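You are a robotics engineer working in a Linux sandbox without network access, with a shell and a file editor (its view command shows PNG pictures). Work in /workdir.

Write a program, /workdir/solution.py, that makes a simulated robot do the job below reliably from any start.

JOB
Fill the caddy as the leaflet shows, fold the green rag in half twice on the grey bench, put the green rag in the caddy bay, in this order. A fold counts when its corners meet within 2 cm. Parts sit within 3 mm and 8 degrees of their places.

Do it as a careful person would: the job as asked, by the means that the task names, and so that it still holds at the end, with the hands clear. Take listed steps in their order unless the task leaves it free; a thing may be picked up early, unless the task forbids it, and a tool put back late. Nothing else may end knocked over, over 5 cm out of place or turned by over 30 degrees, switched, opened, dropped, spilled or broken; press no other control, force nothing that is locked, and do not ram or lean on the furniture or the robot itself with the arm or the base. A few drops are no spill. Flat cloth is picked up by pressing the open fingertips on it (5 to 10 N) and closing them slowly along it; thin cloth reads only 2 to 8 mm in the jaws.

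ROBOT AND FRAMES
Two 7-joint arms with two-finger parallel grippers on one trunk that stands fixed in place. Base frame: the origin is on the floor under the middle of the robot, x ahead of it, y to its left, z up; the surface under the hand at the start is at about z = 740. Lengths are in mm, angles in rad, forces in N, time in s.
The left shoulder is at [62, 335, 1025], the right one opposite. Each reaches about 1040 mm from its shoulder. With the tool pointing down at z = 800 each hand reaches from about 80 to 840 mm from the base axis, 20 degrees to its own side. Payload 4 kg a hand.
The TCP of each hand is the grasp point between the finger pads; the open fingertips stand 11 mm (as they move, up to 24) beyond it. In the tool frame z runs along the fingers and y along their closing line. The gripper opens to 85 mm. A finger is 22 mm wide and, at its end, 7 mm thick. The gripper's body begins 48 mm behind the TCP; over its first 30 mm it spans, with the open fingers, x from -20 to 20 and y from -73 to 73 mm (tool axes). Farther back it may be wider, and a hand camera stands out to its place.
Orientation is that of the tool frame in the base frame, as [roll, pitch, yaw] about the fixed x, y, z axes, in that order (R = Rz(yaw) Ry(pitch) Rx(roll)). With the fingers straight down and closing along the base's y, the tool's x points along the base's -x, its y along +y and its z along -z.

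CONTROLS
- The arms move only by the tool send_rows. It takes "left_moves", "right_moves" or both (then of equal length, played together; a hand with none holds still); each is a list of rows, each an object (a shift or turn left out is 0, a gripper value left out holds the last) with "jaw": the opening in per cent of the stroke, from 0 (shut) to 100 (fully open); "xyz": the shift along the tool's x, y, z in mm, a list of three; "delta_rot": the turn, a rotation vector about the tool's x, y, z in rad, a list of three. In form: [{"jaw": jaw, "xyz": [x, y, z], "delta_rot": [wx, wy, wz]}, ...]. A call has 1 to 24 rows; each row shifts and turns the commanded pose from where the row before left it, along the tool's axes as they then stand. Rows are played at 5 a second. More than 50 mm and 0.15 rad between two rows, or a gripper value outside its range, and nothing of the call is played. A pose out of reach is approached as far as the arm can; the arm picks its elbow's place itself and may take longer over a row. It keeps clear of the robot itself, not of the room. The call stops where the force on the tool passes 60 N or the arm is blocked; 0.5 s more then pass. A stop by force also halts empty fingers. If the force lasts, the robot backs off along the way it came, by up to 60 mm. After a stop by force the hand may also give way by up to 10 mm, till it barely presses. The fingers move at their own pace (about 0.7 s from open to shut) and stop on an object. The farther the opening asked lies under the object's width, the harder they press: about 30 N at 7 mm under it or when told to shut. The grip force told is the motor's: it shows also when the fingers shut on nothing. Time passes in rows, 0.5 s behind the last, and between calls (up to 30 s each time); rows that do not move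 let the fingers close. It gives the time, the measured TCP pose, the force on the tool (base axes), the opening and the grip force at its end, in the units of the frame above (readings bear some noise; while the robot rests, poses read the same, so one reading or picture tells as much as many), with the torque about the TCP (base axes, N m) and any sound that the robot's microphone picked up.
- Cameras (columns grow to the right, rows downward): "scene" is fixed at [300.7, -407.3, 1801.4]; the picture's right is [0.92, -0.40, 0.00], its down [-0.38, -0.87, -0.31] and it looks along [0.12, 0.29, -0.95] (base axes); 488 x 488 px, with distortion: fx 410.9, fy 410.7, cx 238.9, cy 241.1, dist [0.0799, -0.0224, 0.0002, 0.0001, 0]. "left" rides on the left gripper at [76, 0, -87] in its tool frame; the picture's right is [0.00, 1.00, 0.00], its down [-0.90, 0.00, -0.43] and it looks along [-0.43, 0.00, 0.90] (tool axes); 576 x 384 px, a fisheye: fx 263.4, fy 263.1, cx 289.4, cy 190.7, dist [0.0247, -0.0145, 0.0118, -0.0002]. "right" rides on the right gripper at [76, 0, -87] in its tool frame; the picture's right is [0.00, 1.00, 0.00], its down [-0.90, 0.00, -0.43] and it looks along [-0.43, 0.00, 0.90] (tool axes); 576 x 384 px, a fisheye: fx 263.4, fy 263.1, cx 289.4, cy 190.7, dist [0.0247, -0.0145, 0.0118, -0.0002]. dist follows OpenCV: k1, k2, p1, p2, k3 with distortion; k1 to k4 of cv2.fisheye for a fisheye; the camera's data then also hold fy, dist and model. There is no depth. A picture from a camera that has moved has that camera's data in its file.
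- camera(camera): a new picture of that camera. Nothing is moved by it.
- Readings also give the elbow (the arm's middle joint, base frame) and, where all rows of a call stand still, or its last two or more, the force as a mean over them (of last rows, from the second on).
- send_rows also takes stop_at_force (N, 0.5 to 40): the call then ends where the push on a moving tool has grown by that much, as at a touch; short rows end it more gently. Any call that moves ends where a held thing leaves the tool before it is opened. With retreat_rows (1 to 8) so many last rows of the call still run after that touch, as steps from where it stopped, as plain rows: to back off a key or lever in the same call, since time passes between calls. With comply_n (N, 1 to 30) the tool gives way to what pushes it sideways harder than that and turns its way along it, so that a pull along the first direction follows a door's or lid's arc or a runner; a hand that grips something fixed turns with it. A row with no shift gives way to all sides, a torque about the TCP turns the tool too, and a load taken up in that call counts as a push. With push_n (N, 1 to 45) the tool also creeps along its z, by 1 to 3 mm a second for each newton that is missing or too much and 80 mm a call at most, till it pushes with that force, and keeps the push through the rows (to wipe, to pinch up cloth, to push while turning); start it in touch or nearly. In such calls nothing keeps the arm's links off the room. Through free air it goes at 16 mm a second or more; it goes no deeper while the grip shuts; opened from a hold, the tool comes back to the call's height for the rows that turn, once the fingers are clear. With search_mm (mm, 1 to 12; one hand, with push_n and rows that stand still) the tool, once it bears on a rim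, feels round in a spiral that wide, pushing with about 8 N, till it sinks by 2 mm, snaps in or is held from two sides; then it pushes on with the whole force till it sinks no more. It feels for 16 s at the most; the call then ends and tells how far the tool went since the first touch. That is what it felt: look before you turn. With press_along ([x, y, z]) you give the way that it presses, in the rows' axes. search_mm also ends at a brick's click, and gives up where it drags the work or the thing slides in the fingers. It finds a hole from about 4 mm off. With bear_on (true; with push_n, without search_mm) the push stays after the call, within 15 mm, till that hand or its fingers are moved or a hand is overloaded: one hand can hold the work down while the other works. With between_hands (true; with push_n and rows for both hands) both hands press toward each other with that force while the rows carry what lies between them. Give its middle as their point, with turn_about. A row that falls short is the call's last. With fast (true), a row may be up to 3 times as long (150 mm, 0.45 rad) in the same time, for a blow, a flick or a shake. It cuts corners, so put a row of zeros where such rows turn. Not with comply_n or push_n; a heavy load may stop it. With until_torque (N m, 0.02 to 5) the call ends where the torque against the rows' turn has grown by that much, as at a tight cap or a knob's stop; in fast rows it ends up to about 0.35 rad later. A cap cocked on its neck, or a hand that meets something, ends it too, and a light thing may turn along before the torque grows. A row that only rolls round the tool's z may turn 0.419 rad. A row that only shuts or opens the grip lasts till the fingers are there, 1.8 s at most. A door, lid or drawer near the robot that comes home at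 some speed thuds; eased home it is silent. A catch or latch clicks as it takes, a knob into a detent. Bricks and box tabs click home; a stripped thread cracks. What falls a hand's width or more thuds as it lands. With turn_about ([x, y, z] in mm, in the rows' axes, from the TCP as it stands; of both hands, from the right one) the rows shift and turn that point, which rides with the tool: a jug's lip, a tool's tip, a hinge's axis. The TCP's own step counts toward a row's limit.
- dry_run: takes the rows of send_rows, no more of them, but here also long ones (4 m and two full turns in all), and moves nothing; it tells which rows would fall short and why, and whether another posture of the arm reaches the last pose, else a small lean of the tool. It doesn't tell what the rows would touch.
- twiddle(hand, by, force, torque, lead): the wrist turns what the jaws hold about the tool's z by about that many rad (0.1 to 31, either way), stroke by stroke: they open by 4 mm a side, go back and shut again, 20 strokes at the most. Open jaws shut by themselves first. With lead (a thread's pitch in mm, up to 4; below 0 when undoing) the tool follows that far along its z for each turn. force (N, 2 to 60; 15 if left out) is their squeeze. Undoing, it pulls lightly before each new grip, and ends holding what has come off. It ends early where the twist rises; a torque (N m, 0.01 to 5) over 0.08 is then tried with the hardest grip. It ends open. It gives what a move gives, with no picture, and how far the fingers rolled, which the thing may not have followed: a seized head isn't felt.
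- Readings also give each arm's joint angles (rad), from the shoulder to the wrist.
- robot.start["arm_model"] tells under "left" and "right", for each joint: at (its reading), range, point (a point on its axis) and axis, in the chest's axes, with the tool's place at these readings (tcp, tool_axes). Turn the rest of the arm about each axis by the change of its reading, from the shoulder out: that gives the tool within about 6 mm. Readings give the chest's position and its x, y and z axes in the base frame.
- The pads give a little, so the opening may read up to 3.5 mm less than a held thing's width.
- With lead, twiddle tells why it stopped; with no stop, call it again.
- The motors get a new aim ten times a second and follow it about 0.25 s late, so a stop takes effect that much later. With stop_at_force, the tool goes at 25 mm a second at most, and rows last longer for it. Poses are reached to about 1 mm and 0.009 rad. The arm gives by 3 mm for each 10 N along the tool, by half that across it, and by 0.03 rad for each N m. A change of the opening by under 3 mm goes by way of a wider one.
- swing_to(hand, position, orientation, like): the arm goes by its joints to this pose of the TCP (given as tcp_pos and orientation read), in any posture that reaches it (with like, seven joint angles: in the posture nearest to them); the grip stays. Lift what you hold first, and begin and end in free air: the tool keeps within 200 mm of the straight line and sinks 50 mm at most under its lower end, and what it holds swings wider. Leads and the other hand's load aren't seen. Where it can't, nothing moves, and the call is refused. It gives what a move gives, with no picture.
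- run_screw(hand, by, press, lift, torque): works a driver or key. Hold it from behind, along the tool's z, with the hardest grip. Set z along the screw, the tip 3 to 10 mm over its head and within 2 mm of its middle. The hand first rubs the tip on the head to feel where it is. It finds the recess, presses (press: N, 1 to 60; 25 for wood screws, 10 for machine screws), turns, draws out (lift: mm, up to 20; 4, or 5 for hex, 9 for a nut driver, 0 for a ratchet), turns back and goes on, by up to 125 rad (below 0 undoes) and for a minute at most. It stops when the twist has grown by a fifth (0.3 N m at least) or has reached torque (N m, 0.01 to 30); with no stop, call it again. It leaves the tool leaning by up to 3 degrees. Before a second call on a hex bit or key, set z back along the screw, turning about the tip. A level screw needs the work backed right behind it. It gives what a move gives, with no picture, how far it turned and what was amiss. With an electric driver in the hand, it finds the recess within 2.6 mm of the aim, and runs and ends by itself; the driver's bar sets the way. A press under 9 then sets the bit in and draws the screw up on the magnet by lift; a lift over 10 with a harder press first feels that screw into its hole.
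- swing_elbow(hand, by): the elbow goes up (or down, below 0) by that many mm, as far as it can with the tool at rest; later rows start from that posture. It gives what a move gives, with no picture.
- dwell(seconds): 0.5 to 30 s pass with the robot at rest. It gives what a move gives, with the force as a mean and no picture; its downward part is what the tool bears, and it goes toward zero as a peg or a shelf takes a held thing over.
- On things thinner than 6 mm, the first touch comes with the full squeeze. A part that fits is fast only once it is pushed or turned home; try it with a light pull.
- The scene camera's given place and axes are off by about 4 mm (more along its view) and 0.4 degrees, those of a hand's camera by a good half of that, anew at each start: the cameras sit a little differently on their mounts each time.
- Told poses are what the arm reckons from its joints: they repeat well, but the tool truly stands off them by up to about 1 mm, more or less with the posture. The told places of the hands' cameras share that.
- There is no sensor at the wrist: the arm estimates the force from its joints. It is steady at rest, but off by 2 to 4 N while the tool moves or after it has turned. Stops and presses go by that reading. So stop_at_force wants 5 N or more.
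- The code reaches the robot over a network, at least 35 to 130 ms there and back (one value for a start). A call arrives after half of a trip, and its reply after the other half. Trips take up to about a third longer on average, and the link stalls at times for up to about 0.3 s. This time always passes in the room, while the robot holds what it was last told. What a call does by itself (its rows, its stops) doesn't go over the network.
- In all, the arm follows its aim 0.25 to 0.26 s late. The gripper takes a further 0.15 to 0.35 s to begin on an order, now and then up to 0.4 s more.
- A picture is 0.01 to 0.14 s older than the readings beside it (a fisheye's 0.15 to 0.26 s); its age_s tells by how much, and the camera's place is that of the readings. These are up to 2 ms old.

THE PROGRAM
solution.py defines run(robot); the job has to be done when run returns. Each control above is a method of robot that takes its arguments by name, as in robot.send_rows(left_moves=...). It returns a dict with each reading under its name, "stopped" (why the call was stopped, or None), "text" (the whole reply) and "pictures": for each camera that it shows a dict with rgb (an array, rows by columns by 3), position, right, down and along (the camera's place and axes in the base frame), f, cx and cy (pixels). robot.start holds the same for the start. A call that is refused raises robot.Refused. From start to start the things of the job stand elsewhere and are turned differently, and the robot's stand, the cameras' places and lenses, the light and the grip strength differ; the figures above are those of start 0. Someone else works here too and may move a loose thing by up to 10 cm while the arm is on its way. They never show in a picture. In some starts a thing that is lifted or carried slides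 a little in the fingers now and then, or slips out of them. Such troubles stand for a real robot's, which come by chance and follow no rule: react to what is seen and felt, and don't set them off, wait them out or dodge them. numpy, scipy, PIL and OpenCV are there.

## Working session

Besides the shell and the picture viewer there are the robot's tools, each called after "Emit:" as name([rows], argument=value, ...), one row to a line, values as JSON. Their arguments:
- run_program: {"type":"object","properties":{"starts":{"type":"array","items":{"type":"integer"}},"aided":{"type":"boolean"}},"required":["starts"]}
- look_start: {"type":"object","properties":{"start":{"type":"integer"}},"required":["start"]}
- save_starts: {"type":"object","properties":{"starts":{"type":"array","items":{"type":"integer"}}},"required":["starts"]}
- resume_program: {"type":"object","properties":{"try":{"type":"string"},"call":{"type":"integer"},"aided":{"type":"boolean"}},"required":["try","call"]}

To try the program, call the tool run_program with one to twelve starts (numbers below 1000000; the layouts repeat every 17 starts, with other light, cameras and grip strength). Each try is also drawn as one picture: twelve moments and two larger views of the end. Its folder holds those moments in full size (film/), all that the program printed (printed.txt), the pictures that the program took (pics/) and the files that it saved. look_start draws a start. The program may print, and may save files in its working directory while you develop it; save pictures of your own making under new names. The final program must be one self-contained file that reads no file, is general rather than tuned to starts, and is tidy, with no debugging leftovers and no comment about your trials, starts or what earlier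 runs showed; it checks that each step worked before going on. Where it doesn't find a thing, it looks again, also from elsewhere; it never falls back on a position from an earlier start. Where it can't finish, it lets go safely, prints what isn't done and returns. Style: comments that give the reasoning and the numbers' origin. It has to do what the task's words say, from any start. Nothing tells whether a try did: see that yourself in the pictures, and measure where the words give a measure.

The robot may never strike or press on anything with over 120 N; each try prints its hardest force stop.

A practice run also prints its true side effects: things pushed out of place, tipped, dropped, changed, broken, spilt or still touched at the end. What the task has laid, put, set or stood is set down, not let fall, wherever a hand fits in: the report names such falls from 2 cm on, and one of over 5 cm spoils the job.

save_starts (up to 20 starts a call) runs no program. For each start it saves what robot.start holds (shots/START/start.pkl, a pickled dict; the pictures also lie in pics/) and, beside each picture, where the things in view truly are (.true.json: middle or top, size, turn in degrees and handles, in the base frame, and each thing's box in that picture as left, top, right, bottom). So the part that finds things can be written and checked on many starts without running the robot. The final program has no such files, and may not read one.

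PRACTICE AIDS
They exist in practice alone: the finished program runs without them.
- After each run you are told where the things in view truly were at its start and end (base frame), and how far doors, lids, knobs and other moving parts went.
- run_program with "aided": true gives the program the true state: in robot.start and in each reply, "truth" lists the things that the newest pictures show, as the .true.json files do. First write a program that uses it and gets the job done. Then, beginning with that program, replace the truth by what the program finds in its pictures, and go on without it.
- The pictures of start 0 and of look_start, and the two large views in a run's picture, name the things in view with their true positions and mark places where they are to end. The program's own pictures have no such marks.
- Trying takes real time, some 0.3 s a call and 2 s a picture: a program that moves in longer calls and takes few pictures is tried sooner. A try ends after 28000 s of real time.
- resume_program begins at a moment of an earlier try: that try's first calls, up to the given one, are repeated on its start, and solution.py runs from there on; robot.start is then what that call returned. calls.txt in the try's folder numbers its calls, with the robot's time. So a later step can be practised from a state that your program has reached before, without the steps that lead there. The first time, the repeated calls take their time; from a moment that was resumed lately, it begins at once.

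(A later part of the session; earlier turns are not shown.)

```bash
cd /workdir/dev; sed -n 1,400p p50_rag.py
```

```text
# ---------------------------------------------------------- seeing the rag

# The rag's print: six cells a side, each a green field and then a pale line, so
# that one of any two opposite edges ends in a pale hem.
RAG, CELL, LINE = 297.0, 49.5, 7.0


def tints(view):
    """Log ratios green/red and green/blue, zero on grey things, and log brightness."""
    rgb = cv2.GaussianBlur(view.rgb.astype(np.float32), (0, 0), 0.7) + 6
    red, green, blue = np.moveaxis(np.log(rgb), 2, 0)
    a, b = green - red, green - blue
    grey = (np.abs(a) < 0.22) & (np.abs(b) < 0.25) & (rgb[..., 1] > 60)
    return a - np.median(a[grey]), b - np.median(b[grey]), green


class Corner:
    """One of the rag's own corners, with its edges ahead and back along the outline."""

    def __init__(self, p, ahead, back):
        self.p, self.ahead, self.back = p, ahead, back


class Sheet:
    """The rag as one picture shows it, mapped onto the surface under it."""

    def __init__(self, view, z=BENCH + 2):
        self.view, self.z = view, z
        a, b, brightness = tints(view)
        self.green, self.pale = np.minimum(a, b), b + brightness / 2
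        origin = np.array([100.0, -600.0, z])
        x, y = np.meshgrid(np.arange(900.0), np.arange(1400.0), indexing="ij")
        green = self.read(self.green, origin + np.dstack([x, y, 0 * x]))
        core = cv2.erode((green > 0.14).astype(np.uint8), np.ones((9, 9))) > 0
        if core.sum() < 800:
            raise Trouble("the rag is not in view")
        self.level = float(np.median(green[core]))
        mask = cv2.morphologyEx((green > 0.45 * self.level).astype(np.uint8), cv2.MORPH_OPEN,
                                np.ones((3, 3)))
        mask = cv2.morphologyEx(mask, cv2.MORPH_CLOSE,  # bridges the pale lines
                                cv2.getStructuringElement(cv2.MORPH_ELLIPSE, (21, 21)))
        line = max(cv2.findContours(mask, cv2.RETR_EXTERNAL, cv2.CHAIN_APPROX_NONE)[0],
                   key=cv2.contourArea)
        self.area = cv2.contourArea(line)
        self.origin, self.mask = origin, cv2.drawContours(0 * mask, [line], 0, 1, -1)
        rows, columns = np.nonzero(self.mask[::2, ::2])
        self.points = origin + 2.0 * np.column_stack([rows, columns, 0 * rows])
        self.middle = self.points.mean(0)
        ring = ndimage.gaussian_filter1d(line[:, 0, ::-1].astype(float), 1.5, axis=0, mode="wrap")
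        if cv2.contourArea(ring.astype(np.float32), True) < 0:
            ring = ring[::-1]
        ring = np.vstack([ring, ring[:1]])
        run = np.append(0, np.cumsum(np.linalg.norm(np.diff(ring, axis=0), axis=1)))
        at = np.arange(0, run[-1], 2.0)  # anticlockwise, a point every 2 mm
        self.outline = origin + np.column_stack([np.interp(at, run, ring[:, 0]),
                                                 np.interp(at, run, ring[:, 1]), 0 * at])

    @property
    def cut_off(self):
        """Whether it runs out of the picture or under a hand."""
        beyond = self.outline + 0.08 * (self.outline - self.middle)
        return (self.read(self.view.clear, beyond) < 0.5).mean() > 0.06

    def read(self, image, points):
        return sample(image, self.view.project(points))

    def profile(self, image, p, u, steps, half_width):
        """Values at p + steps * u, as the median over a band across u."""
        across = np.arange(-half_width, half_width + 1, 2.0)[:, None, None] * np.cross(UP, u)
        return np.median(self.read(image, p + np.asarray(steps)[:, None] * u + across), axis=0)

    def along(self, i):
        return self.outline[np.asarray(i) % len(self.outline)]

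    def end(self, u):
        """The farthest point along u, and the way into the cloth from there."""
        p = self.outline[np.argmax(self.outline @ u)]
        near = self.points[np.linalg.norm(self.points - p, axis=1) < 55]
        return p, unit(near.mean(0) - p)

    def corners(self):
        """Square bends of the outline where the print starts as it does at an edge."""
        def edge(i, j):
            points = self.along(np.arange(i, j, np.sign(j - i)))
            _, spread, axes = np.linalg.svd(points - points.mean(0), full_matrices=False)
            way = axes[0] * np.sign(axes[0] @ (points[-1] - points[0]))
            return points.mean(0), way, spread[1] / np.sqrt(len(points))

        def cell(p, u, v):
            g = self.profile(self.green, p + 22 * u, v, np.arange(64.0), 15)
            return (min(g[6:35].min(), g[55:].max()) - g[39:52].min()) / max(np.median(g[6:35]), 0.05)

        i = np.arange(len(self.outline))
        a, b = self.along(i + 12) - self.outline, self.along(i - 12) - self.outline
        inner = np.arctan2(np.cross(a, b)[:, 2], (a * b).sum(1)) % (2 * np.pi)
        found = []
        for k in i[(inner == ndimage.minimum_filter1d(inner, 15, mode="wrap")) & (inner < 2.1)]:
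            (p, u, bent_u), (q, v, bent_v) = edge(k + 3, k + 26), edge(k - 3, k - 26)
            if abs(u @ v) > 0.35 or max(bent_u, bent_v) > 2.2:
                continue
            p = p + u * np.linalg.solve(np.column_stack([u, -v])[:2], (q - p)[:2])[0]
            if min(cell(p, u, v), cell(p, v, u)) > 0.35 and norm(p - self.outline[k]) < 9:
                found.append(Corner(p, u, v))
        return found

    def covers(self, points):
        return sample(self.mask, (np.asarray(points) - self.origin)[..., 1::-1]) > 0

    def runs(self):
        """Stretches of the outline that follow a thread, as (first, last) index.

        There the pale lines meet the outline squarely and a cell apart.
        """
        count = len(self.outline)
        i = np.arange(count)
        tangent = self.along(i + 8) - self.along(i - 8)
        tangent /= np.linalg.norm(tangent, axis=1)[:, None]
        depth = np.arange(5, 34, 4.0)[:, None]
        bands = np.array([self.read(self.green, self.outline[:, None] + depth * way[:, None])
                          for way in np.cross(UP, tangent) + np.multiply.outer([0, -0.17, 0.17], tangent)])
        pale, field = bands.max(2).min(0), np.median(bands[0], axis=1)
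        beside = np.minimum(np.roll(field, 7), np.roll(field, -7))
        lines = i[(pale == ndimage.minimum_filter1d(pale, 21, mode="wrap")) & (pale < 0.72 * beside)
                  & (beside > 0.6 * self.level)]

        def linked(a, b):
            chord = self.along(b) - self.along(a)
            return (abs(norm(chord) - CELL) < 9 and (b - a) % count < 32
                    and min(unit(chord) @ tangent[a], unit(chord) @ tangent[b]) > 0.95)

        def reach(a, step):
            beyond = self.along(a + step * np.arange(26)) - self.along(a)
            straight = np.abs(np.cross(beyond, tangent[a % count])[:, 2]) < 4 + np.arange(26) / 8
            return a + step * (np.argmin(np.append(straight, False)) - 1)

        links = {a: b for a, b in zip(lines, np.roll(lines, -1)) if linked(a, b)}
        found = []
        for first in set(links) - set(links.values()):
            last = first
            while last in links:
                last = links[last]
            found.append((reach(first, -1), reach(first + (last - first) % count, 1)))
        return found

    def inset(self, i, step, ridge):
        """The first place from outline point i on where a pinch has both fingers on the cloth."""
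        inward = np.cross(UP, ridge)
        fingers = np.array([way * 26 * inward + x * ridge for way in (-1, 1) for x in (-8, 8)])
        for k in range(9, 40):
            p = self.along(i + step * k) + 32 * inward
            if self.covers(p + fingers).all():
                return p
        return None

    def pale_line(self, p, u, within=9):
        """The middle of the pale line that crosses the way u near p, or None."""
        steps = np.arange(-within - 6, within + 6.1, 0.5)
        g = ndimage.gaussian_filter1d(self.profile(self.green, p, u, steps, 14), 3)
        k = int(np.argmin(g))
        if abs(steps[k]) > within or g[k] > 0.72 * min(g[:k].max(), g[k:].max()):
            return None
        return p + steps[k] * u

    def border(self, p, u, half_width=14):
        """Where the green ends on the way u from p, a point within 40 mm of that edge."""
        steps = np.arange(-40, 40, 0.5)
        g = self.profile(self.green, p, u, steps, half_width)
        green = np.nonzero(g > 0.62 * self.level)[0]
        if not len(green):
            raise Trouble("the rag's edge is not where its outline is")
        return p + steps[green.max()] * u

    def near_corner(self, guess, out, n):
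        """The green's corner near a guess, where an end facing `out` meets the edge facing -n."""
        p, q = self.border(guess + 35 * n, out, 24), self.border(guess - 35 * out, -n, 24)
        return p + n * ((q - p) @ n)

    def rim(self, p, u):
        """Where the cloth ends on the way u from p: a pale hem may lie outside the green.

        The hem is 0.2 paler than the ground beyond it; blur carries 2 mm past any edge.
        """
        border, steps = self.border(p, u, 12), np.arange(0, 20, 0.5)
        pale = self.profile(self.pale, border, u, steps, 12)
        return border + (steps[np.argmax(pale < pale[-8:].mean() + 0.08)] - 2) * u

    def hemmed(self, a, b):
        """Whether the edge that runs anticlockwise from a to b ends in a pale hem."""
        out = np.cross(unit(b - a), UP)
        widths = [(self.rim(p, out) - self.border(p, out, 12)) @ out for p in np.linspace(a, b, 14)[2:-2]]
        return np.median(widths) > 0.6 * LINE

    def breadth(self, p, u):
        """How broad the folded cloth is along u through p, a point midway."""
        return float((self.rim(p + RAG / 4 * u, u) - self.rim(p - RAG / 4 * u, -u)) @ u)

    def rectangle(self):
        """Middle, long axis, the two side lengths and the share of it that is green."""
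        middle, size, angle = cv2.minAreaRect(self.outline[:, :2].astype(np.float32))
        axis = heading(np.radians(angle) + (np.pi / 2 if size[1] > size[0] else 0))
        return at_height(middle, self.z), axis, max(size), min(size), self.area / np.prod(size)

    def midline(self, first, last):
        """Ends of the middle line that runs beside a stretch of the outline.

        None unless that is a whole free edge and the cloth is flat to well beyond
        the line: full width, square corners and the printed lines at their pitch.
        """
        if last - first < 125:
            return None
        edge = self.along(np.arange(first + 8, last - 7))
        e = unit(edge[-20:].mean(0) - edge[:20].mean(0))
        n = np.cross(UP, e)
        local = (self.points - edge.mean(0)) @ np.column_stack([e, n])
        low, high = np.percentile(local[(local[:, 1] > 20) & (local[:, 1] < 200), 0], [0.5, 99.5])
        covered = ((local > [low, 0]) & (local < [high, 220])).all(1).sum() * 4 / ((high - low) * 220)
        if abs(high - low - (RAG - LINE)) > 13 or covered < 0.93:
            return None
        a, b = (edge.mean(0) + x * e for x in (low, high))
        hem = self.hemmed(a, b)
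        ends = []
        for corner, out in ((a, -e), (b, e)):
            cut = ((self.near_corner(corner, out, n) - self.outline) @ unit(out - n)).min()
            p = self.border(corner - 27 * out, -n) - LINE / 2 * n
            # Neither a corner that is tucked under nor a deep far flap would drop open.
            if cut > 5 or not self.covers([p + 235 * n]).all():
                return None
            for _ in range(3):
                p = self.pale_line(p + CELL * n, n, 6)
                if p is None:
                    return None
            # The middle is one border of the third line: the one away from the hem.
            ends.append(self.rim(p + 20 * n, out) - n * (20 + (LINE if hem else -LINE) / 2))
        return ends if abs(norm(ends[1] - ends[0]) - RAG) < 16 else None


# -------------------------------------------------------- handling the rag

class Hold:
    """A pinch at a point: the fingertips slide and raise a pleat along `ridge`."""

    WIDTH = 48.0

    def __init__(self, hand, p, ridge, tilt=np.zeros(3)):
        self.hand, self.p = hand, p
        side = angle_of(ridge)
        self.side = side + np.pi * (abs(wrap(side - hand.bearing(p))) > 2.5)
        self.leaning = {"along": self.side, "tilt": tilt}

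        def place(R):  # a leaning fingertip touches with a corner, 11 mm off its middle
            return p + 4 * UP - R @ [-11 * np.clip(R[2, 0] / 0.15, -1, 1), 0, finger_length(self.WIDTH)]

        self.down = Goal(*hand.least_lean(place, self.side, **self.leaning), speed=60)

    def approach(self, height):
        return [self.hand.tip_at(self.p + height * UP, self.side, jaw=self.WIDTH, tilt=self.leaning["tilt"]),
                self.hand.tip_at(self.p + 30 * UP, self.side, **self.leaning), self.down]


class RagWork:
    """Spreads the rag, folds it twice and lays it in the bay."""

    PLEAT = 24.0  # half of a pinch's opening stands between the pads
    # So far the cloth juts over the bench's side to be gripped. In a crease the inner
    # layers end a centimetre short of the outer ones, so a crease must jut farther.
    JUT, CREASE_JUT = 24.0, 38.0
    INSET = 23.0  # from the cloth's side to the middle of a pad that is wholly on it
    # Jaw readings: a layer squeezes to 1.1 mm, and a pleat or a folded edge has two.
    HELD, FIRM, PLAIN = 1.4, 1.8, 2.7
    GROUND = ("bench", "bay", "next table")

    def __init__(self, rig, site):
        self.rig, self.site = rig, site
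        self.left, self.right = rig.hands
        self.rounds = 0  # counts the fresh beginnings, so that each differs from the last
        self.tries = 0  # how often it may yet be hung from its near edge
        self.doubled = ()  # the hands that last found a flap under their end of that edge

    # The free part of the bench: left of the caddy, and not too near the left shoulder.
    near = property(lambda self: max(self.site.front + 35, 330))
    low = property(lambda self: self.site.caddy.left)
    high = property(lambda self: self.site.left)
    mid = property(lambda self: min(self.low + 235, (self.low + self.high) / 2 + 5))
    # In front of the bench, where cloth can hang; the robot's own stand ends at x = 165.
    brink = property(lambda self: max(self.site.front - 45, 178))

    # -- moves

    def look_down(self, hand, x, y, distance, side=0.0, z=BENCH + 2):
        for aside in (0, 50, 100):  # the right hand gives way to the left arm
            goal = hand.aim(np.array([x, y - aside, BENCH]), distance, side)
            with contextlib.suppress(Blocked):
                try:
                    hand.go(hand.shifted(UP * max(900 - hand.tip[2], 0), jaw=60), goal)
                except Blocked:
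                    hand.travel(goal, jaw=60)
                return Sheet(hand.look(), z)
        raise Trouble(f"the {hand.name} hand cannot look at the rag")

    def make_room(self, room):
        """The right hand waits high up, so far right of the caddy's left end."""
        right = self.right
        aside = right.tip_at(np.array([self.near + 60, max(self.low - room, -520), 1050]), 0.6, jaw=60)
        if norm(right.p - aside.p) > 20:
            try:
                right.go(right.shifted(UP * max(930 - right.tip[2], 0) - 20 * LEFT), aside)
            except Blocked:
                self.site.retreat()
                right.travel(aside)

    def see(self, x, y, distance, room=170, z=BENCH + 2):
        self.make_room(room)
        return self.look_down(self.left, x, y, distance, z=z)

    def find(self):
        """A picture of the whole rag, wherever it has come to lie."""
        front = self.site.front
        for x, y in ((self.near + 155, self.mid), self.site.caddy.t[:2], (front + 420, self.mid),
                     (front + 400, self.high + 60)):
            with contextlib.suppress(Trouble):
                sheet = self.see(x, y, 510, 170 + max(self.mid - y, 0))
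                if sheet.cut_off:
                    x, y = sheet.middle[:2]
                    with contextlib.suppress(Trouble):
                        sheet = self.see(max(x, self.near + 60), y, 510, 170 + max(self.mid - y, 0))
                return sheet
        raise Trouble("the rag is nowhere to be seen")

    def holds(self, choice):
        """Holds for (hand, place, ridge, tilt), on the bench or in the bay; raises Blocked if unfit."""
        holds = []
        for hand, p, *way in choice:
            on_table = p[0] > self.site.front + 275 and p[1] < self.high + 150
            if p[0] < self.site.front + 25 or (p[1] > self.high - 25 and not on_table):
                raise Blocked("there is no bench under the fingers")
            holds.append(Hold(hand, at_height(p, BENCH + Caddy.FLOOR * self.site.caddy.covers(p)), *way))
        return holds

    def approach(self, holds):
        height = 220 if max(hold.hand.tip[2] for hold in holds) > BENCH + 120 else 45
        return self.rig.rows({hold.hand: hold.approach(height) for hold in holds}, self.GROUND)

    def pinch(self, holds, push):
        """Close on the cloth and lift it a little."""
        rig, hands = self.rig, [hold.hand for hold in holds]
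        stopped = rig.send(self.approach(holds))
        if stopped:
            raise Trouble(stopped)
        closing = [{"jaw": 100 * width / Hand.STROKE} for width in (*np.linspace(Hold.WIDTH, 0, 9), 0)]
        rig.send(dict.fromkeys(hands, closing[:1] * 3), push_n=push)
        rig.send(dict.fromkeys(hands, closing), push_n=push)
        rig.send(rig.rows({hand: [hand.shifted(18 * UP, 70)] for hand in hands}, list(self.site.solids)))
        rig.send(dict.fromkeys(hands, [{"jaw": 0}]))

    def take(self, choices, firm=HELD):
        """Pinch at the first choice that the hands can reach; tells whether there was one.

        A miss is tried again with more push, within the 5 to 10 N that the task tells.
        """
        for choice in choices:
            with contextlib.suppress(Blocked):
                holds = self.holds(choice)
                self.approach(holds)
                break
        else:
            return False
        self.pinch(holds, 6.5)
        for hold, push in itertools.product(holds, (8, 9.5)):
            if hold.hand.width < firm:
                hold.hand.grip(Hold.WIDTH)
                self.pinch([hold], push)
        if min(hold.hand.width for hold in holds) < firm:
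            raise Trouble("the fingers missed the cloth")
        return True

    def let_go(self, *hands, sweep=2 * UP, width=32):
        """Open and rise; a sweep first tips a standing crease over."""
        self.rig.send({hand: [{"jaw": 100 * width / Hand.STROKE}] for hand in hands})
        self.rig.go({hand: [hand.shifted(sweep, 80), hand.shifted(sweep + 70 * UP)] for hand in hands},
                    touching=self.GROUND)

    def slip_off(self, hand):
        """Open a little and draw a slanted hand back from under the cloth."""
        hand.grip(13)
        back = -40 * hand.R[:, 2]
        hand.go(hand.shifted(back, 50), hand.shifted(back + 60 * UP), touching=self.GROUND)

    @staticmethod
    def apart(span):
        """The lean that keeps the hands' bodies clear of each other at a span."""
        return float(np.interp(span, [90, 200], [0.36, 0.0]))

    def across(self, a, b):
        """The choice, if any, of pinches for both hands at two points with the pleats on their line.

        The left arm can reach over the right one, but not the other way round.
        """
        a, b = sorted((a, b), key=lambda p: -p @ heading(1.0))
```

```bash
cd /workdir/dev; sed -n 400,780p p50_rag.py
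```

```text
        a, b = sorted((a, b), key=lambda p: -p @ heading(1.0))
        e, lean = unit(a - b), self.apart(norm(a - b))
        if e @ heading(1.0) > 0.2 and norm(a - b) > 90:
            yield (self.left, a, e, toward(-e, lean)), (self.right, b, e, toward(e, lean))

    def abreast(self, span, *places):
        """Both hands, `span` apart across the robot, with their middle through (x, y, height, speed).

        From where they stand they wheel round their middle, so the span is kept.
        """
        left, right = self.left, self.right
        stops = [(np.array([x, y, BENCH + z]), np.pi / 2, speed) for x, y, z, speed in places]
        middle, angle = (left.tip + right.tip) / 2, angle_of(left.tip - right.tip)
        for t in np.linspace(1, 0, int(abs(angle - np.pi / 2) / 0.4) + 2)[1:-1]:
            stops.insert(0, (middle + t * (stops[-len(places)][0] - middle),
                             angle + t * (np.pi / 2 - angle), places[0][3]))
        self.rig.go({hand: [hand.tip_at(p + way * span / 2 * heading(side), side, speed,
                                        tilt=toward(-way * heading(side), self.apart(span)))
                            for p, side, speed in stops]
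                     for hand, way in ((left, 1), (right, -1))}, touching=self.GROUND)

    def lane(self, span):
        """The y at which two hands so far apart work clear of the caddy."""
        return max(self.mid, self.low + 50 + span / 2)

    def lay_out(self, hang=245.0, end=None, left_at=None):
        """Lift what both hands hold, draw it taut and lay it down trailing, the hands at x = `end`.

        Cloth that lands on the bench gets its lower edge rolled under. So it is
        let down in front of the bench and drawn up over the edge, which combs it flat.
        """
        rig, left, right, front = self.rig, self.left, self.right, self.site.front
        span = max(norm(left.tip - right.tip) - 10, 88)
        rig.go({hand: [hand.shifted(70 * UP, 150)] for hand in rig.hands}, touching=self.GROUND)
        self.abreast(span, (self.near + 50, self.lane(span), hang + 55, 200))
        pull = [{"xyz": (left.R.T @ LEFT * 10).tolist()}] * int((430 - span) / 10 + 1)
        taut = rig.send({left: pull}, stop_at_force=5.5)
        span = max(norm(left.tip - right.tip) - 7, 88)
        if not taut or min(left.width, right.width) < 0.6:
            raise Trouble("the rag slipped")
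        last = self.lane(span) if left_at is None else left_at - span / 2
        # Where the bench stands close, the left arm's foot is in the right hand's way.
        for x, y in itertools.product(self.brink + np.array([0, 25, 90]), np.linspace(last, self.low + 40 + span / 2, 5)):
            with contextlib.suppress(Blocked):
                return self.abreast(span, (x, y, hang + 40, 180), (x, y, hang + 25, 25), (x, y, max(hang - 130, 65), 180),
                                    (x + 90, y + (last - y) / 3, 55, 160), (end or self.near + 275, last, 13, 160))
        raise Trouble("the hands find no way to lay the rag down")

    def recover(self):
        """Set down whatever the hands hold, on the free part of the bench, and lift them clear."""
        left, right = self.left, self.right
        aloft = [hand for hand in (right, left) if 0.5 < hand.width < 15 and hand.tip[2] > BENCH + 40]
        if len(aloft) == 2:
            with contextlib.suppress(Trouble):
                span = max(norm(left.tip - right.tip) - 10, 88)
                self.abreast(span, (self.near + 230, self.lane(span), 20, 150))
                aloft = []
        for hand in self.rig.hands:
            if hand not in aloft[-1:]:
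                hand.grip(36)
        for hand in aloft[-1:]:
            with contextlib.suppress(Trouble):
                self.site.retreat(but=hand)
                down = np.array([self.near + 200, self.mid, BENCH + 30])
                hand.travel(hand.tip_at(down + [-120, 0, 300], hand.bearing(down)))
                hand.go(hand.tip_at(down, speed=150))
            hand.grip(36)
        self.site.retreat()

    # -- clearing the caddy

    def pull_clear(self):
        """Lift the heap away if it lies against the caddy, which is held down: a tip may be caught on it."""
        left, right, caddy = self.left, self.right, self.site.caddy
        sheet = self.find()
        gaps = caddy.gap(sheet.points)
        if gaps.min() > 10:
            return
        contact, pin = sheet.points[gaps < gaps.min() + 10].mean(0), caddy.point(10, 0, Caddy.FLOOR)
        places = sheet.points[gaps > 35 + 15 * (self.rounds % 3)][::40]
        places = places[np.argsort(np.linalg.norm(places - contact, axis=1))]
        self.rounds += 1
        right.travel(right.tip_at(pin + 45 * UP, right.bearing(pin)), jaw=0)
        right.go(right.tip_at(pin + UP, speed=50), touching=["bay"])
        self.rig.send({right: [{}] * 5}, push_n=22, bear_on=True)
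        if not self.take([(left, p, heading(np.pi / 2 - turned))] for p in places for turned in (0, 0.8)):
            raise Trouble("the hand finds no place to take the rag")
        far = np.array([self.near + 200, self.high - 110, BENCH])
        left.go(left.tip_at(at_height(left.tip, BENCH + 150), speed=70),
                left.tip_at(at_height(left.tip, BENCH + 380)), touching=self.GROUND)
        left.go(left.tip_at((left.tip + far) / 2 + 90 * UP), left.tip_at(far + 25 * UP), touching=self.GROUND)
        self.let_go(left)
        right.go(right.shifted(100 * UP), touching=["bay"])

    # -- spreading

    def ends(self, sheet):
        """Choices for one pinch of the left hand: corners first, then ends, then anywhere."""
        turns = 2.4 * (self.rounds + np.arange(8))  # the golden angle spreads them evenly
        ends = [(c.p, unit(c.ahead + c.back)) for c in sheet.corners()][self.rounds % 3:]
        for p, inward in ends + [sheet.end(heading(angle)) for angle in turns]:
            yield [(self.left, p + 32 * inward, -inward)]
        for p, angle in zip(np.random.default_rng(self.rounds).permutation(sheet.points), np.arange(60)):
            yield [(self.left, p, heading(angle))]

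    def draw_out(self, choices):
        """Hang the rag from the left hand and draw it over the bench's front edge.

        Gives the way in which it was drawn; the hand still holds.
        """
        left, front = self.left, self.site.front
        if not self.take(choices, self.FIRM):
            raise Trouble("the hand finds no place to take the rag")
        # The rag hangs up to 390 mm long; the narrower the bench, the more it is drawn ahead.
        aside = min(335, self.high - self.low - 100)
        run = np.array([max(np.sqrt(450 ** 2 - aside ** 2), self.near + 250 - front), aside, 0])
        edge, brink = (np.array([x, self.low + 60, BENCH]) for x in (front, self.brink))
        over, side = np.array([self.near + 110, self.mid, 960]), angle_of(run)
        if left.tip[1] < self.low + 20:  # it must not be dragged through the caddy
            over[2] = BENCH + 420
            lift = [left.shifted(60 * UP, 100), left.tip_at(at_height(left.tip, over[2]))]
        else:
            lift = [left.shifted(30 * UP + 30 * unit(over - left.tip), 100)]
        left.go(*lift, left.tip_at(over), left.tip_at(edge + [110, 40, 400], side), touching=self.GROUND)
        if left.width < self.HELD:  # past the edge, a rag that creeps out would fall to the floor
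            raise Trouble("the rag is slipping")
        left.go(left.tip_at(brink + 390 * UP, side), left.tip_at(brink + 150 * UP, side, 240),
                left.tip_at(edge + 0.25 * run + 80 * UP, side), left.tip_at(edge + run + 25 * UP, side))
        return unit(run)

    def tail(self, sheet, way):
        """Choices for the left hand at the end that has trailed."""
        tip, inward = sheet.end(-way)
        for angle in (0, 0.6, -0.6, np.pi):
            yield [(self.left, tip + 32 * inward, turn(UP * angle) @ -inward)]

    def beside_tail(self, sheet, way):
        """Choices for the right hand near the trailing corner, those well off the diagonal first."""
        tip, inward = sheet.end(-way)
        for (deep, wide), sign, turned in itertools.product(
                ((80, 42), (70, 34), (58, 24), (45, 12), (32, 0)), (1, -1), (0, -0.5, 0.5)):
            p = tip + deep * inward + sign * wide * np.cross(inward, UP)
            ridge = heading(angle_of(way) + turned)
            if not wide or sheet.covers(p + np.outer([-28, 28], np.cross(UP, ridge))).all():
                yield [(self.right, p, ridge)]

    def apex(self, sheet):
        """Choices for the right hand at the corner that has trailed from the left hand's."""
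        tip, inward = sheet.end(-AHEAD)
        edge = unit((self.left.tip - tip) * [1, 1, 0])
        place = tip + 22 * edge + 30 * np.cross(edge, UP) * np.sign(np.cross(edge, UP) @ inward)
        for angle, lean in ((0, 0), (0.4, 0), (0.8, 0.3), (1.3, 0.3)):
            ridge = turn(UP * angle) @ edge
            yield [(self.right, place, ridge, toward(ridge, lean))]

    def open_up(self, sheet):
        """Get two neighbouring corners into the hands and lay the rag down from them.

        Whatever hangs lowest is a corner, and it trails last when the rag is laid
        down. So hanging it from anywhere yields a corner for the left hand. Hung
        taut between that and a place beside the opposite corner, the rag makes two
        flaps of unequal length; the longer one's tip is a neighbouring corner.
        """
        left, right = self.left, self.right
        choices = self.ends(sheet)
        if sheet.middle[1] < self.low + 60:
            self.make_room(600)
        for _ in range(4):
            way = self.draw_out(choices)
            sheet = self.look_down(right, *(left.tip - 250 * way)[:2], 400, 0.6)
            if (left.tip - sheet.end(-way)[0]) @ way > RAG - 32:  # else it is still tangled
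                break
            self.make_room(170)
            self.let_go(left)
            choices = itertools.chain(self.tail(sheet, way), self.ends(sheet))
        else:
            return
        if self.take(self.beside_tail(sheet, way)):
            self.lay_out()
            if norm(left.tip - right.tip) > RAG - 55:  # else both hands are on one edge already
                self.let_go(right)
                if self.take(self.apex(self.look_down(right, self.near + 130, right.tip[1] + 60, 360, 0.6))):
                    self.lay_out()
        self.let_go(*[hand for hand in self.rig.hands if hand.width < 20])

    @staticmethod
    def near_runs(sheet):
        """The outline's straight stretches that face the robot, the longest first."""
        for first, last in sorted(sheet.runs(), key=lambda run: run[0] - run[1]):
            e = unit(sheet.along(last) - sheet.along(first))
            if e[1] < -0.6:
                yield first, last, e

    def edge_holds(self, sheet):
        """Choices of pinches at both ends of the near edge, clear of a flap along its side."""
        for first, last, e in self.near_runs(sheet):
            a, b = sheet.inset(first, 1, e), sheet.inset(last, -1, e)
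            if last - first > 85 and a is not None and b is not None:
                yield from self.across(a + 60 * e * (self.left in self.doubled),
                                       b - 60 * e * (self.right in self.doubled))

    def middle_holds(self, sheet):
        """Choices of pinches at both ends of the middle line, if the cloth is flat."""
        for first, last, e in self.near_runs(sheet):
            ends = sheet.midline(first, last)
            if ends:
                yield from self.across(ends[0] + self.INSET * e, ends[1] - self.INSET * e)

    def spread(self):
        """Work the rag flat, till the hands hold its middle line.

        Once it is open, some tries are spent on hanging it from the edge that
        has trailed: each lets the folds along the other edge drop out.
        """
        while self.rig.readings["clock"] < PATIENCE:
            sheet = self.find()
            if self.take(self.middle_holds(sheet)):
                return
            self.tries -= 1
            if self.tries >= 0 and self.take(self.edge_holds(sheet)):
                self.doubled = [hand for hand in self.rig.hands if hand.width > self.PLAIN]
                self.lay_out()
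                self.let_go(self.left, self.right)
            else:
                self.rounds, self.tries, self.doubled = self.rounds + 1, 5, ()
                self.open_up(sheet)
        raise Trouble("the rag could not be spread")

    # -- folding

    def fold_once(self):
        """Lift the flat cloth by its middle line: the halves hang side by side."""
        self.tries, hang = 0, RAG / 2 - self.PLEAT
        self.lay_out(hang, self.site.front + 55 + hang, self.high + self.JUT - self.INSET)
        self.let_go(self.left, self.right, sweep=2 * UP + 40 * AHEAD, width=26)

    def half(self):
        """The once-folded rag: sheet, middle, and the way along the crease."""
        sheet = self.see(self.site.front + 130, self.high - 100, 300, room=600)
        middle, axis, long, short, filled = sheet.rectangle()
        e = axis * np.sign(axis[1])
        if not (RAG - 35 < long < RAG + 10 and RAG / 2 - 16 < short < RAG / 2 + 11 and filled > 0.87):
            raise Trouble(f"the first fold came out {long:.0f} by {short:.0f} mm")
        return sheet, middle, e

    def take_overhang(self, edge, out, jut):
        """Grip the cloth that juts over the bench at `edge`, one finger from below.

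        On the bench a fingertip rides over the lowest layer; here it gets under all.
        """
        left, side, width = self.left, angle_of(np.cross(out, UP)), 80.0
        origin = at_height(edge + out * (self.high - edge[1]) / out[1], BENCH)

        def goal(y, z, width, speed):  # for the tip of the lower pad
            pad = origin + y * out + z * UP
            pose = left.least_lean(lambda R: pad - R @ [0, -width / 2, finger_length(width)], side,
                                   along=side, tilt=toward(-out, 0.9))
            return Goal(*pose, jaw=width, speed=speed)

        under = max(-0.8 * jut - 18, -48)  # the slanted pad then passes beneath the cloth's edge
        left.go(goal(jut + 22, 170, width, 200), goal(jut + 22, 30, width, 200),
                goal(jut + 22, under, width, 100))
        left.go(goal(7, under, width, 50), goal(5, 2, width, 50),
                *[goal(5, 2, w, 50) for w in np.linspace(width, 0, 11)[1:]], touching=["bench"])
        left.grip(0)
        if left.width < self.HELD:
            raise Trouble("the fingers missed the rag's end")

    def rolled(self, point, way, roll, side, speed=90):
        """The goal for the left fingertips at a point, with the wrist tipped along a way."""
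        return self.left.tip_at(point, side, speed, along=side, tilt=toward(-way, roll))

    def fold_again(self):
        """Carry the half's left end over onto the right one; gives that end and the way from it.

        It is first drawn out so far that the new crease comes to jut over the
        bench's side: only there can all four layers be gripped as they lie.
        """
        left = self.left
        sheet, middle, e = self.half()
        n = np.cross(e, UP)  # from the free edges to the crease
        free, taken = (sheet.near_corner(middle + way * RAG / 2 * e - RAG / 4 * n, way * e, n) for way in (-1, 1))
        hemmed, end = sheet.hemmed(free + 25 * n, free + 135 * n), sheet.rim(free + 48 * n, -e)
        # Held 48 mm from the free edges, their corners are too short to flop over.
        self.take_overhang(taken + 48 * n, e, RAG - (self.high - end[1]) / e[1])
        side, across, length = left.side, (left.tip - taken) @ n, (left.tip - end) @ e
        origin = at_height(left.tip + e * (self.high - left.tip[1]) / e[1], BENCH)

        def at(x, y, z, roll):
            return self.rolled(origin + x * n + y * e + z * UP, e, roll, side)

        drawn = length - RAG / 2 + self.CREASE_JUT + 6  # cloth between the bench's side and the fingers
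        left.go(at(0, 15, 35, 0.7), at(0, 0.7 * drawn, 0.66 * drawn, 0.3), at(0, 72, 120, 0.1),
                at(0, self.CREASE_JUT + 6, 120, 0.0), touching=["bench"])
        sheet = Sheet(left.look())
        free = sheet.near_corner(origin + (drawn - length) * e - across * n, -e, n)
        end = sheet.rim(free + 48 * n, -e)
        origin = at_height(end, BENCH) + (across - 48) * n + (RAG - length) * e
        # The far corner hangs and lands first. Coming down from its side unrolls it.
        left.go(at(16, 88, 100, -0.3), at(30, 40, 62, -0.8), at(21, 11, 37, -0.9), at(0, 3, 17, -0.9),
                touching=["bench"])
        self.slip_off(left)
        sheet = self.see(self.site.front + 130, self.high - 50, 280, room=600, z=BENCH + 5)
        # The top layer's first line tells where that layer ends, whatever lies under it.
        line = sheet.pale_line(end - 20 * n + (CELL - LINE / 2 + LINE * (not hemmed) + 3) * e, e, 13)
        breadth = max(sheet.breadth(end + (RAG / 4 - 48) * n + y * e, n) for y in (25, 70))
        self.measures = (line if line is None else (line - end) @ e - 46 - LINE * (not hemmed), breadth)
        if line is None or breadth > RAG / 2 + 12:
            raise Trouble("the second fold's corners do not meet")
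        return sheet.border(end + (RAG / 4 - 48) * n, -e, 40), e

    def fold(self):
        self.spread()
        self.fold_once()
        return self.fold_again()

    # -- stowing

    def bay_goals(self, hang):
        """The way down behind the bay's wall, over it and across the bay, the rag trailing."""
        caddy = self.site.caddy
        ways = sorted((heading(caddy.yaw + k * np.pi / 2) for k in (1, -1)), key=lambda u: -u @ heading(0.4))
        stops = [(-125, hang + 45), (-125, hang + 12), (-85, hang + 5), (-40, hang - 22), (15, 48),
                 (hang - RAG / 4 - 14, 15)]
        for way in ways:
            with contextlib.suppress(Blocked):
                side = angle_of(way) - np.pi / 2
                goals = [self.rolled(caddy.bay + x * way + z * UP, way, 0.0, side) for x, z in stops]
                if min(self.rig.gap({self.left: self.left.balls(goal.p, goal.R, 32, laden=False)}, ["bay"])[0]
                       for goal in goals) > 3:
                    return way, goals
        raise Trouble("the hand does not fit into the bay")

    def carry(self, hang):
        """Bring the hanging rag before the bay; gives the way across the bay and the goals on it."""
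        left, site, waiting = self.left, self.site, Goal(self.left.p, self.left.R)
        left.load = np.array([(x, 0, Hand.SHUT + hang - 22, 22) for x in range(-60, 61, 30)], float)
        try:
            left.travel(self.bay_goals(hang)[1][0])
            if not site.track_caddy(left.look()):
                left.travel(waiting)
                site.find_caddy()
                self.make_room(600)
                left.travel(self.bay_goals(hang)[1][0])
        finally:
            left.load = np.empty((0, 4))
        return self.bay_goals(hang)

    def stow(self, end, out):
        """Take the folded rag by its last crease and lay it in the bay."""
        left = self.left
        crease = end + RAG / 2 * out  # it droops, and so seems nearer in a picture
        self.take_overhang(crease, out, crease[1] - self.high)
        hang = (left.tip - end) @ out
        left.go(self.rolled(left.tip + 55 * UP, out, 0.6, left.side),
                left.tip_at(left.tip + 170 * UP - 50 * out), left.tip_at(left.tip + 300 * UP - 120 * out),
                touching=["bench"])
        way, goals = self.carry(hang)
        left.go(*goals, touching=["bay"])
        self.let_go(left, sweep=36 * way + 24 * UP)

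    def check_stowed(self):
        """Corners that miss each other by 2 cm widen the outline by half of that."""
        caddy = self.site.caddy
        sheet = Sheet(self.left.view(caddy.bay, 270, (0.0, -0.7, 0.7)), caddy.bay[2] + 5)
        _, _, long, short, filled = sheet.rectangle()
        self.measures = (long, short, filled)
        if not caddy.covers(sheet.outline, 4).all():
            raise Trouble("the rag is not all in the bay")
        if not (short > RAG / 2 - 18 and long < RAG / 2 + 13 and filled > 0.86):
            raise Trouble(f"in the bay the rag measures {long:.0f} by {short:.0f} mm")

    def fold_and_stow(self):
        self.stow(*self.fold())
        self.check_stowed()
```

```bash
cd /workdir/dev; cat dbg.py arm.py dbg_rag.py dbg_parts.py; echo ------; cat t_rag.py t_parts.py; echo -----; cat fake.py; grep -n "def layout" *.py
```

```text
# ---- development hooks (not part of the final program)
import time as _time, pickle as _pickle, json as _json, traceback as _tb
_T0=_time.time()
np.set_printoptions(precision=1,suppress=True,linewidth=200)
_N=[0]; _K=[0]; _TRUTH={}
_oldcall=Rig.call
_LOG=open('log.jsonl','w'); _OUT=open('out.txt','w'); _print=print
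def print(*a,**k): _print(*a,file=_OUT,flush=True)
def _call(self,control,**a):
    _N[0]+=1
    rep=_oldcall(self,control,**a)
    for t in rep.get('truth') or []: _TRUTH[t['name']]=t
    if rep.get('stopped') and 'as was asked' not in rep['stopped']: print(f'  !{_N[0]} STOP',rep['stopped'][:160])
    if control=='send_rows':
        extra=[k+': '+str(v) for k,v in rep.items() if not k.startswith(('head pan','left_','right_','chest','truth','pictures','text','stopped','clock')) and 'joints allow' not in k and not k.startswith(('stop','hardest'))]
        if extra: print(f'  !{_N[0]}',[e.replace('approached as far as the arm can','').replace('(1 is at the shoulder)','')[:200] for e in extra])
    rec={k:v for k,v in rep.items() if k not in('pictures','text')}
    rec['n']=_N[0]; rec['control']=control; rec['real']=round(_time.time()-_T0,1)
    rec['args']={k:v for k,v in a.items() if not k.endswith('_moves')}
    if control=='camera':
        _K[0]+=1; _pickle.dump((rep['pictures'][a['camera']],rep.get('truth'),{**{k:v for k,v in self.readings.items() if k.startswith(('left_','right_'))},'mount':getattr(self,a['camera']).mount if a['camera']!='scene' else None}),open(f"v{_K[0]:03d}_{_N[0]}{a['camera'][0]}.pkl",'wb'))
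    _LOG.write(_json.dumps(rec,default=str)+'\n'); _LOG.flush()
    return rep
Rig.call=_call
_oldinit=Rig.__init__
def _init(self,robot): _pickle.dump({k:v for k,v in robot.start.items() if k!='pictures'},open('start.pkl','wb')); _oldinit(self,robot)
Rig.__init__=_init
def T(rig,name):
    for t in rig.readings.get('truth') or []: _TRUTH[t['name']]=t
    return _TRUTH.get(name)
def note(rig,*a): print(f"[{_N[0]} v{_K[0]} t={rig.readings['clock']:.0f}]",*a)
def corners(rig):
    t=T(rig,'green rag'); return np.array(t['own_corners']) if t else None
def spread4(rig):
    c=corners(rig); d=np.linalg.norm(c[:,None,:2]-c[None,:,:2],axis=2); o=np.argsort(c[:,2]); r=(c-c.mean(0)).round().astype(int)
    return f"max {d.max():.0f} x {r[:,0].tolist()} y {r[:,1].tolist()} z {(c[:,2]-740).astype(int).tolist()}"
def hook(cls,name,after=None,before=None):
    old=getattr(cls,name)
    def new(self,*a,**k):
        if before: before(self,*a,**k)
        r=old(self,*a,**k)
        if after: after(self,r,*a,**k)
        return r
    setattr(cls,name,new)
ARM={'left': {'at': [0.32934, 0.61488, -0.38083, 0.92276, 0.21572, 1.63625, 2.50909], 'range': [[-3.05433, 3.05433], [-2.19911, 2.19911], [-3.05433, 3.05433], [0.03491, 2.53073], [-3.05433, 3.05433], [-2.04204, 2.04204], [-3.05433, 3.05433]], 'point': [[60.0, 330.0, -128.4], [61.7, 335.1, 0.0], [178.7, 301.9, 171.8], [289.8, 257.6, 345.0], [454.0, 130.0, 360.2], [539.2, 67.5, 367.2], [539.1, 67.2, 199.7]], 'axis': [[0.0, 0.0, -1.0], [0.3234, 0.9463, 0.0], [0.5459, -0.1866, 0.8168], [0.5875, 0.7803, -0.2145], [0.8057, -0.5886, 0.066], [0.5899, 0.8075, -0.0008], [0.0, -0.001, -1.0]], 'slides': [False, False, False, False, False, False, False], 'tcp': [539.1, 67.0, 57.7], 'tool_axes': [[-1.0, -0.0016, 0.0], [-0.0016, 1.0, -0.001], [0.0, -0.001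, -1.0]]}, 'right': {'at': [0.41609, 0.55519, 0.97232, 1.46852, -0.46234, 1.35909, -2.55795], 'range': [[-3.05433, 3.05433], [-2.19911, 2.19911], [-3.05433, 3.05433], [0.03491, 2.53073], [-3.05433, 3.05433], [-2.04204, 2.04204], [-3.05433, 3.05433]], 'point': [[60.0, -330.0, -128.4], [62.2, -334.9, 0.0], [166.2, -295.9, 178.8], [270.3, -246.0, 354.8], [443.2, -353.0, 308.5], [529.8, -409.8, 286.4], [530.2, -409.6, 119.0]], 'axis': [[0.0, 0.0, 1.0], [-0.4042, 0.9147, 0.0], [-0.4821, -0.213, -0.8498], [0.4145, 0.7991, -0.4355], [-0.817, 0.5375, 0.2086], [0.5497, 0.8353, 0.0008], [-0.0018, 0.0002, 1.0]], 'slides': [False, False, False, False, False, False, False], 'tcp': [530.5, -409.7, -23.1], 'tool_axes': [[-1.0, -0.0016, -0.0018], [-0.0016, 1.0, -0.0002], [0.0018, -0.0002, -1.0]]}}
def _take(s,r,holds,push):
    c=corners(s.rig); out=[]
    for h in holds:
        w=h.hand.width
        d=np.linalg.norm(c-h.hand.tip,axis=1); out.append(f"{h.hand.name[0].upper()} w{w} c{d.argmin()}@{d.min():.0f}")
    note(s.rig,'pinch',push,*out)
hook(RagWork,'pinch',_take)
hook(RagWork,'lay_out',lambda s,r,*a,**k: note(s.rig,f'laid span {norm(s.left.tip-s.right.tip):.0f} open {T(s.rig,"green rag")["lies_open"]}',s.left.width,s.right.width))
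hook(RagWork,'draw_out',lambda s,r,*a: note(s.rig,f'drawn E{((s.left.tip-corners(s.rig))@r).max():.0f}'))
hook(RagWork,'open_up',before=lambda s,*a: note(s.rig,'OPEN'))
hook(RagWork,'pull_clear',lambda s,r: note(s.rig,'CLEAR',s.rounds))
def _half(s,r):
    c=corners(s.rig); o=np.argsort(c[:,1]); out=[]
    under=s.__dict__.get('_near')
    for i,j in (o[:2],o[2:]):
        if under is not None and i not in under: i,j=j,i
        out.append((c[i]-c[j])[:2].astype(int).tolist())
    s._order=o
    note(s.rig,'HALF top-bottom',out,'z',(c[:,2]-740).astype(int).tolist(),np.round(r[0].rectangle()[2:4]))
hook(RagWork,'half',_half)
def _once(s):
    ends=[s.right.tip,s.left.tip]; e=unit((ends[1]-ends[0])*[1,1,0]); n=np.cross(e,UP)
    c=corners(s.rig); o=np.argsort(c@n)[:2]; s._near=list(o)
    note(s.rig,'FOLD1',round(angle_of(e),1),[round(float((ends[np.argmin([norm(p-c[i]) for p in ends])]-c[i])@n)) for i in np.argsort(c@n)])
def _once2(s,r):
    c=corners(s.rig); s._order=o=np.argsort(c[:,1]); note(s.rig,'F1',[round(norm((c[i]-c[j])[:2])) for i,j in (o[:2],o[2:])])
hook(RagWork,'fold_once',_once2,before=_once)
def _f2(s):
    c=corners(s.rig); o=s.__dict__.get('_order',np.arange(4))
    return f"fixed-moved {(c[o[:2]].mean(0)-c[o[2:]].mean(0)).round().astype(int).tolist()} "+spread4(s.rig)
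hook(RagWork,'slip_off',lambda s,r,h,*a: note(s.rig,'off',_f2(s)),lambda s,h,*a: note(s.rig,'held',h.width,_f2(s)))
hook(RagWork,'fold_again',lambda s,r: note(s.rig,'F2',np.round(s.measures),'top',T(s.rig,'green rag')['top_z']))
hook(RagWork,'carry',lambda s,r,h: note(s.rig,'BAY',round(h),s.left.width,spread4(s.rig)[:7]))
def _stowed(s,r,*a):
    t=T(s.rig,'green rag'); note(s.rig,'STOWED',spread4(s.rig),'centre',np.array(t['centre'])-s.site.caddy.bay,t.get('size'),t['lies_open'])
hook(RagWork,'stow',_stowed)
hook(RagWork,'check_stowed',lambda s,r: note(s.rig,'CHECKED',np.round(s.measures,2)))
hook(RagWork,'take_overhang',lambda s,r,e,o,j: note(s.rig,'OVER jut',round(j),s.left.width))
hook(RagWork,'abreast',lambda s,r,span,*p: len(p)>3 and (p[0][0]>s.brink or abs(p[0][1]-p[-1][1])>1) and note(s.rig,'via',round(p[0][0]-s.site.front),round(p[0][1]-p[-1][1])))
TN=dict(zip(SHAPES,['grey dropper bottle','brown dropper bottle','orange dropper bottle','red stippling brush','white rinsing cup','yellow pigment jar']))
def _r(v,k=1): return str(np.round(v,k).tolist() if k else np.round(v).astype(int).tolist()).replace(', ',',')
def _err(rig,part):
    t=T(rig,TN[part.name]); return f"{_r(part.middle-t['centre'],0)} {np.degrees(part.tilt):.0f}/{t['tilt']}" if t and part.foot is not None else 'none'
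def _cad(s):
    t=T(s.rig,'paint caddy'); return t and f"cad {_r((s.caddy.t-t['centre'])[:2])} {np.degrees(s.caddy.yaw)-t['yaw']:.1f}"
hook(Site,'survey',lambda s,r: note(s.rig,'site',s.front,s.left,s.wall,_cad(s),_r(s.rig.right.mount*[1,1,1,300,300,300])))
hook(Site,'spot_parts',lambda s,r,parts,*a: note(s.rig,'found',*[p.name[:3]+f' {p.seen:.2f} '+_err(s.rig,p) for p in parts]))
hook(PartWork,'plan',lambda s,r,part: note(s.rig,'plan',part.name,f'lean {r[0].lean:.2f} d{r[0].depth} side {wrap(r[1]):.1f}',r[2] and (_r(r[2][0],0),_r(r[2][1]))))
_SEEN=[]
hook(Part,'refine',lambda s,r,*a,**k: _SEEN.append(r[0]))
hook(PartWork,'check',lambda s,r,part: note(s.rig,f' check {_SEEN[-1]:.2f}',_err(s.rig,part)))
def _held(s):
    p=s.grasp.part; t=T(s.rig,TN[p.name]); a=s.hand.R@s.held[1]
    return t and f"err {_r(s.foot+a*p.shape.height/2-t['centre'],0)} {np.degrees(np.arccos(min(a[2],1))):.0f}/{t['tilt']}"
def _foot(s): return _r(s.foot-s.site.caddy.hole(s.grasp.part.name))
hook(PartWork,'creep',lambda s,r,*a,**k: s.held and note(s.rig,' creep',r,_foot(s),_r(s.hand.force,0)))
hook(Site,'seated',lambda s,r,p,*v: r or note(s.rig,' NOT seated',p.name,_err(s.rig,p)))
hook(PartWork,'gauge',lambda s,r: note(s.rig,' GAUGE',_r(s._h[0]),'>',_r(s.held[0]),_r(np.degrees(s.held[1]-s._h[1])[:2]),_held(s)),lambda s: setattr(s,'_h',s.held))
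hook(Site,'track_caddy',lambda s,r,v: 'PW' in _TRUTH and _TRUTH['PW'].held and note(s.rig,' held',r,_held(_TRUTH['PW']),_cad(s)))
hook(PartWork,'__init__',lambda s,r,*a: _TRUTH.__setitem__('PW',s))
------
class Enough(Exception): pass
def layout(rig):
    c=T(rig,'paint caddy')
    if c is None: rig.right.look(); c=T(rig,'paint caddy')
    return int(np.argmin([abs(l[2]-c['centre'][0])+abs(l[3]-c['centre'][1])+abs(l[4]-c['yaw']) for l in _LAY]))
def run(robot):
    rig=Rig(robot)
    try:
        k=layout(rig); site=true_site(rig,k); site.filled=[]
        for h in rig.hands: site.go_home(h)
        w=RagWork(rig,site); note(rig,'layout',k)
        def late(s):
            if rig.readings['clock']>VAR[3]-(60 if s.tries<=0 else 0): raise Enough
        hook(RagWork,'find',before=late)
        for attempt in range(12):
            try:
                w.spread(); w.fold_once(); w.fold_again(); w.stow(); w.check_stowed(); note(rig,'END',spread4(rig))
            except Trouble as e: w.recover(e)
    except Trouble as e: note(rig,'TROUBLE',e)
    except Enough: note(rig,'TIME')
    except Exception: print(_tb.format_exc()[-900:])
def run(robot):
    rig=Rig(robot)
    try:
        site=Site(rig); site.survey(); w=PartWork(rig,site); w.fill(); site.go_home(rig.right); rig.right.look(); note(rig,'DONE')
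    except Trouble as e: note(rig,'TROUBLE',e)
    except Exception: print(_tb.format_exc()[-900:])
-----
import sys,os,pickle,glob,numpy as np
sys.path.insert(0,'/workdir/dev'); import util
from scipy.spatial.transform import Rotation
class FakeRobot:
    """kinematics only; pictures come from a list of saved files"""
    class Refused(Exception): pass
    def __init__(s,ns,k,pics):
        s.ns=ns; s.start=util.start(k); s.truth=[t for t in pickle.load(open('/workdir/tmp/lay.pkl','rb'))[k].values()]; s.start['truth']=s.truth
        s.r={k:v for k,v in s.start.items() if k not in('pictures','arm_model')}; s.pics=list(pics); s.rig=ns['Rig'](s); s.held=2.6
    def out(s,**k): return {**s.r,'stopped':None,'text':'','pictures':{},**k}
    def dwell(s,seconds): s.r['clock']+=seconds; return s.out()
    def swing_to(s,hand,position,orientation,like): s.r[hand+'_joint angles']=like; return s.out()
    def swing_elbow(s,hand,by): return s.out()
    def camera(s,camera):
        x=pickle.load(open(s.pics.pop(0) if len(s.pics)>1 else s.pics[0],'rb')); 
        if isinstance(x,tuple): s.r['truth']=x[1]+[t for t in s.truth if t['name'] not in [a['name'] for a in x[1]]]
        return s.out(pictures={camera:x[0] if isinstance(x,tuple) else x})
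    def send_rows(s,stop_at_force=None,fast=False,**a):
        for h in s.rig.hands:
            rows=a.get(h.name+'_moves') or []; n=h.name; assert len(rows)<=24
            if stop_at_force: rows=rows[:2]
            p=np.array(s.r[n+'_tcp_pos']); R=Rotation.from_euler('xyz',s.r[n+'_orientation']).as_matrix(); q=np.array(s.r[n+'_joint angles'])
            for row in rows:
                d=np.array(row.get('xyz',[0,0,0.])); w=np.array(row.get('delta_rot',[0,0,0.])); assert np.linalg.norm(d)<=50*(1+2*fast) and np.linalg.norm(w)<=.15*(1+2*fast),row
                p=p+R@d; R=R@Rotation.from_rotvec(w).as_matrix()
                if 'jaw' in row: assert 0<=row['jaw']<=100; s.r[n+'_gripper_width']=max(row['jaw']*.85,s.held)
            if rows:
                q2=h.posture(p,R); q=q if q2 is None else q2
                s.r.update({n+'_tcp_pos':p.tolist(),n+'_orientation':Rotation.from_matrix(R).as_euler('xyz').tolist(),n+'_joint angles':q.tolist(),n+'_elbow':h.arm.forward(q)[2][3].tolist()})
        s.r['clock']+=.2*max(len(a.get(k) or []) for k in('left_moves','right_moves'))+.5
        return s.out(stopped='as was asked' if stop_at_force else None)
def go(k,pics):
    os.makedirs('/workdir/tmp/fk',exist_ok=True); os.chdir('/workdir/tmp/fk'); ns={}
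    exec(compile(open('/workdir/solution.py').read(),'/workdir/solution.py','exec'),ns)
    ns['run'](FakeRobot(ns,k,[glob.glob('/workdir/runs/'+p+'*')[0] for p in pics])); print(open('out.txt').read())
if __name__=='__main__': go(int(sys.argv[1]),sys.argv[2:])
t_rag.py:2:def layout(rig):
```

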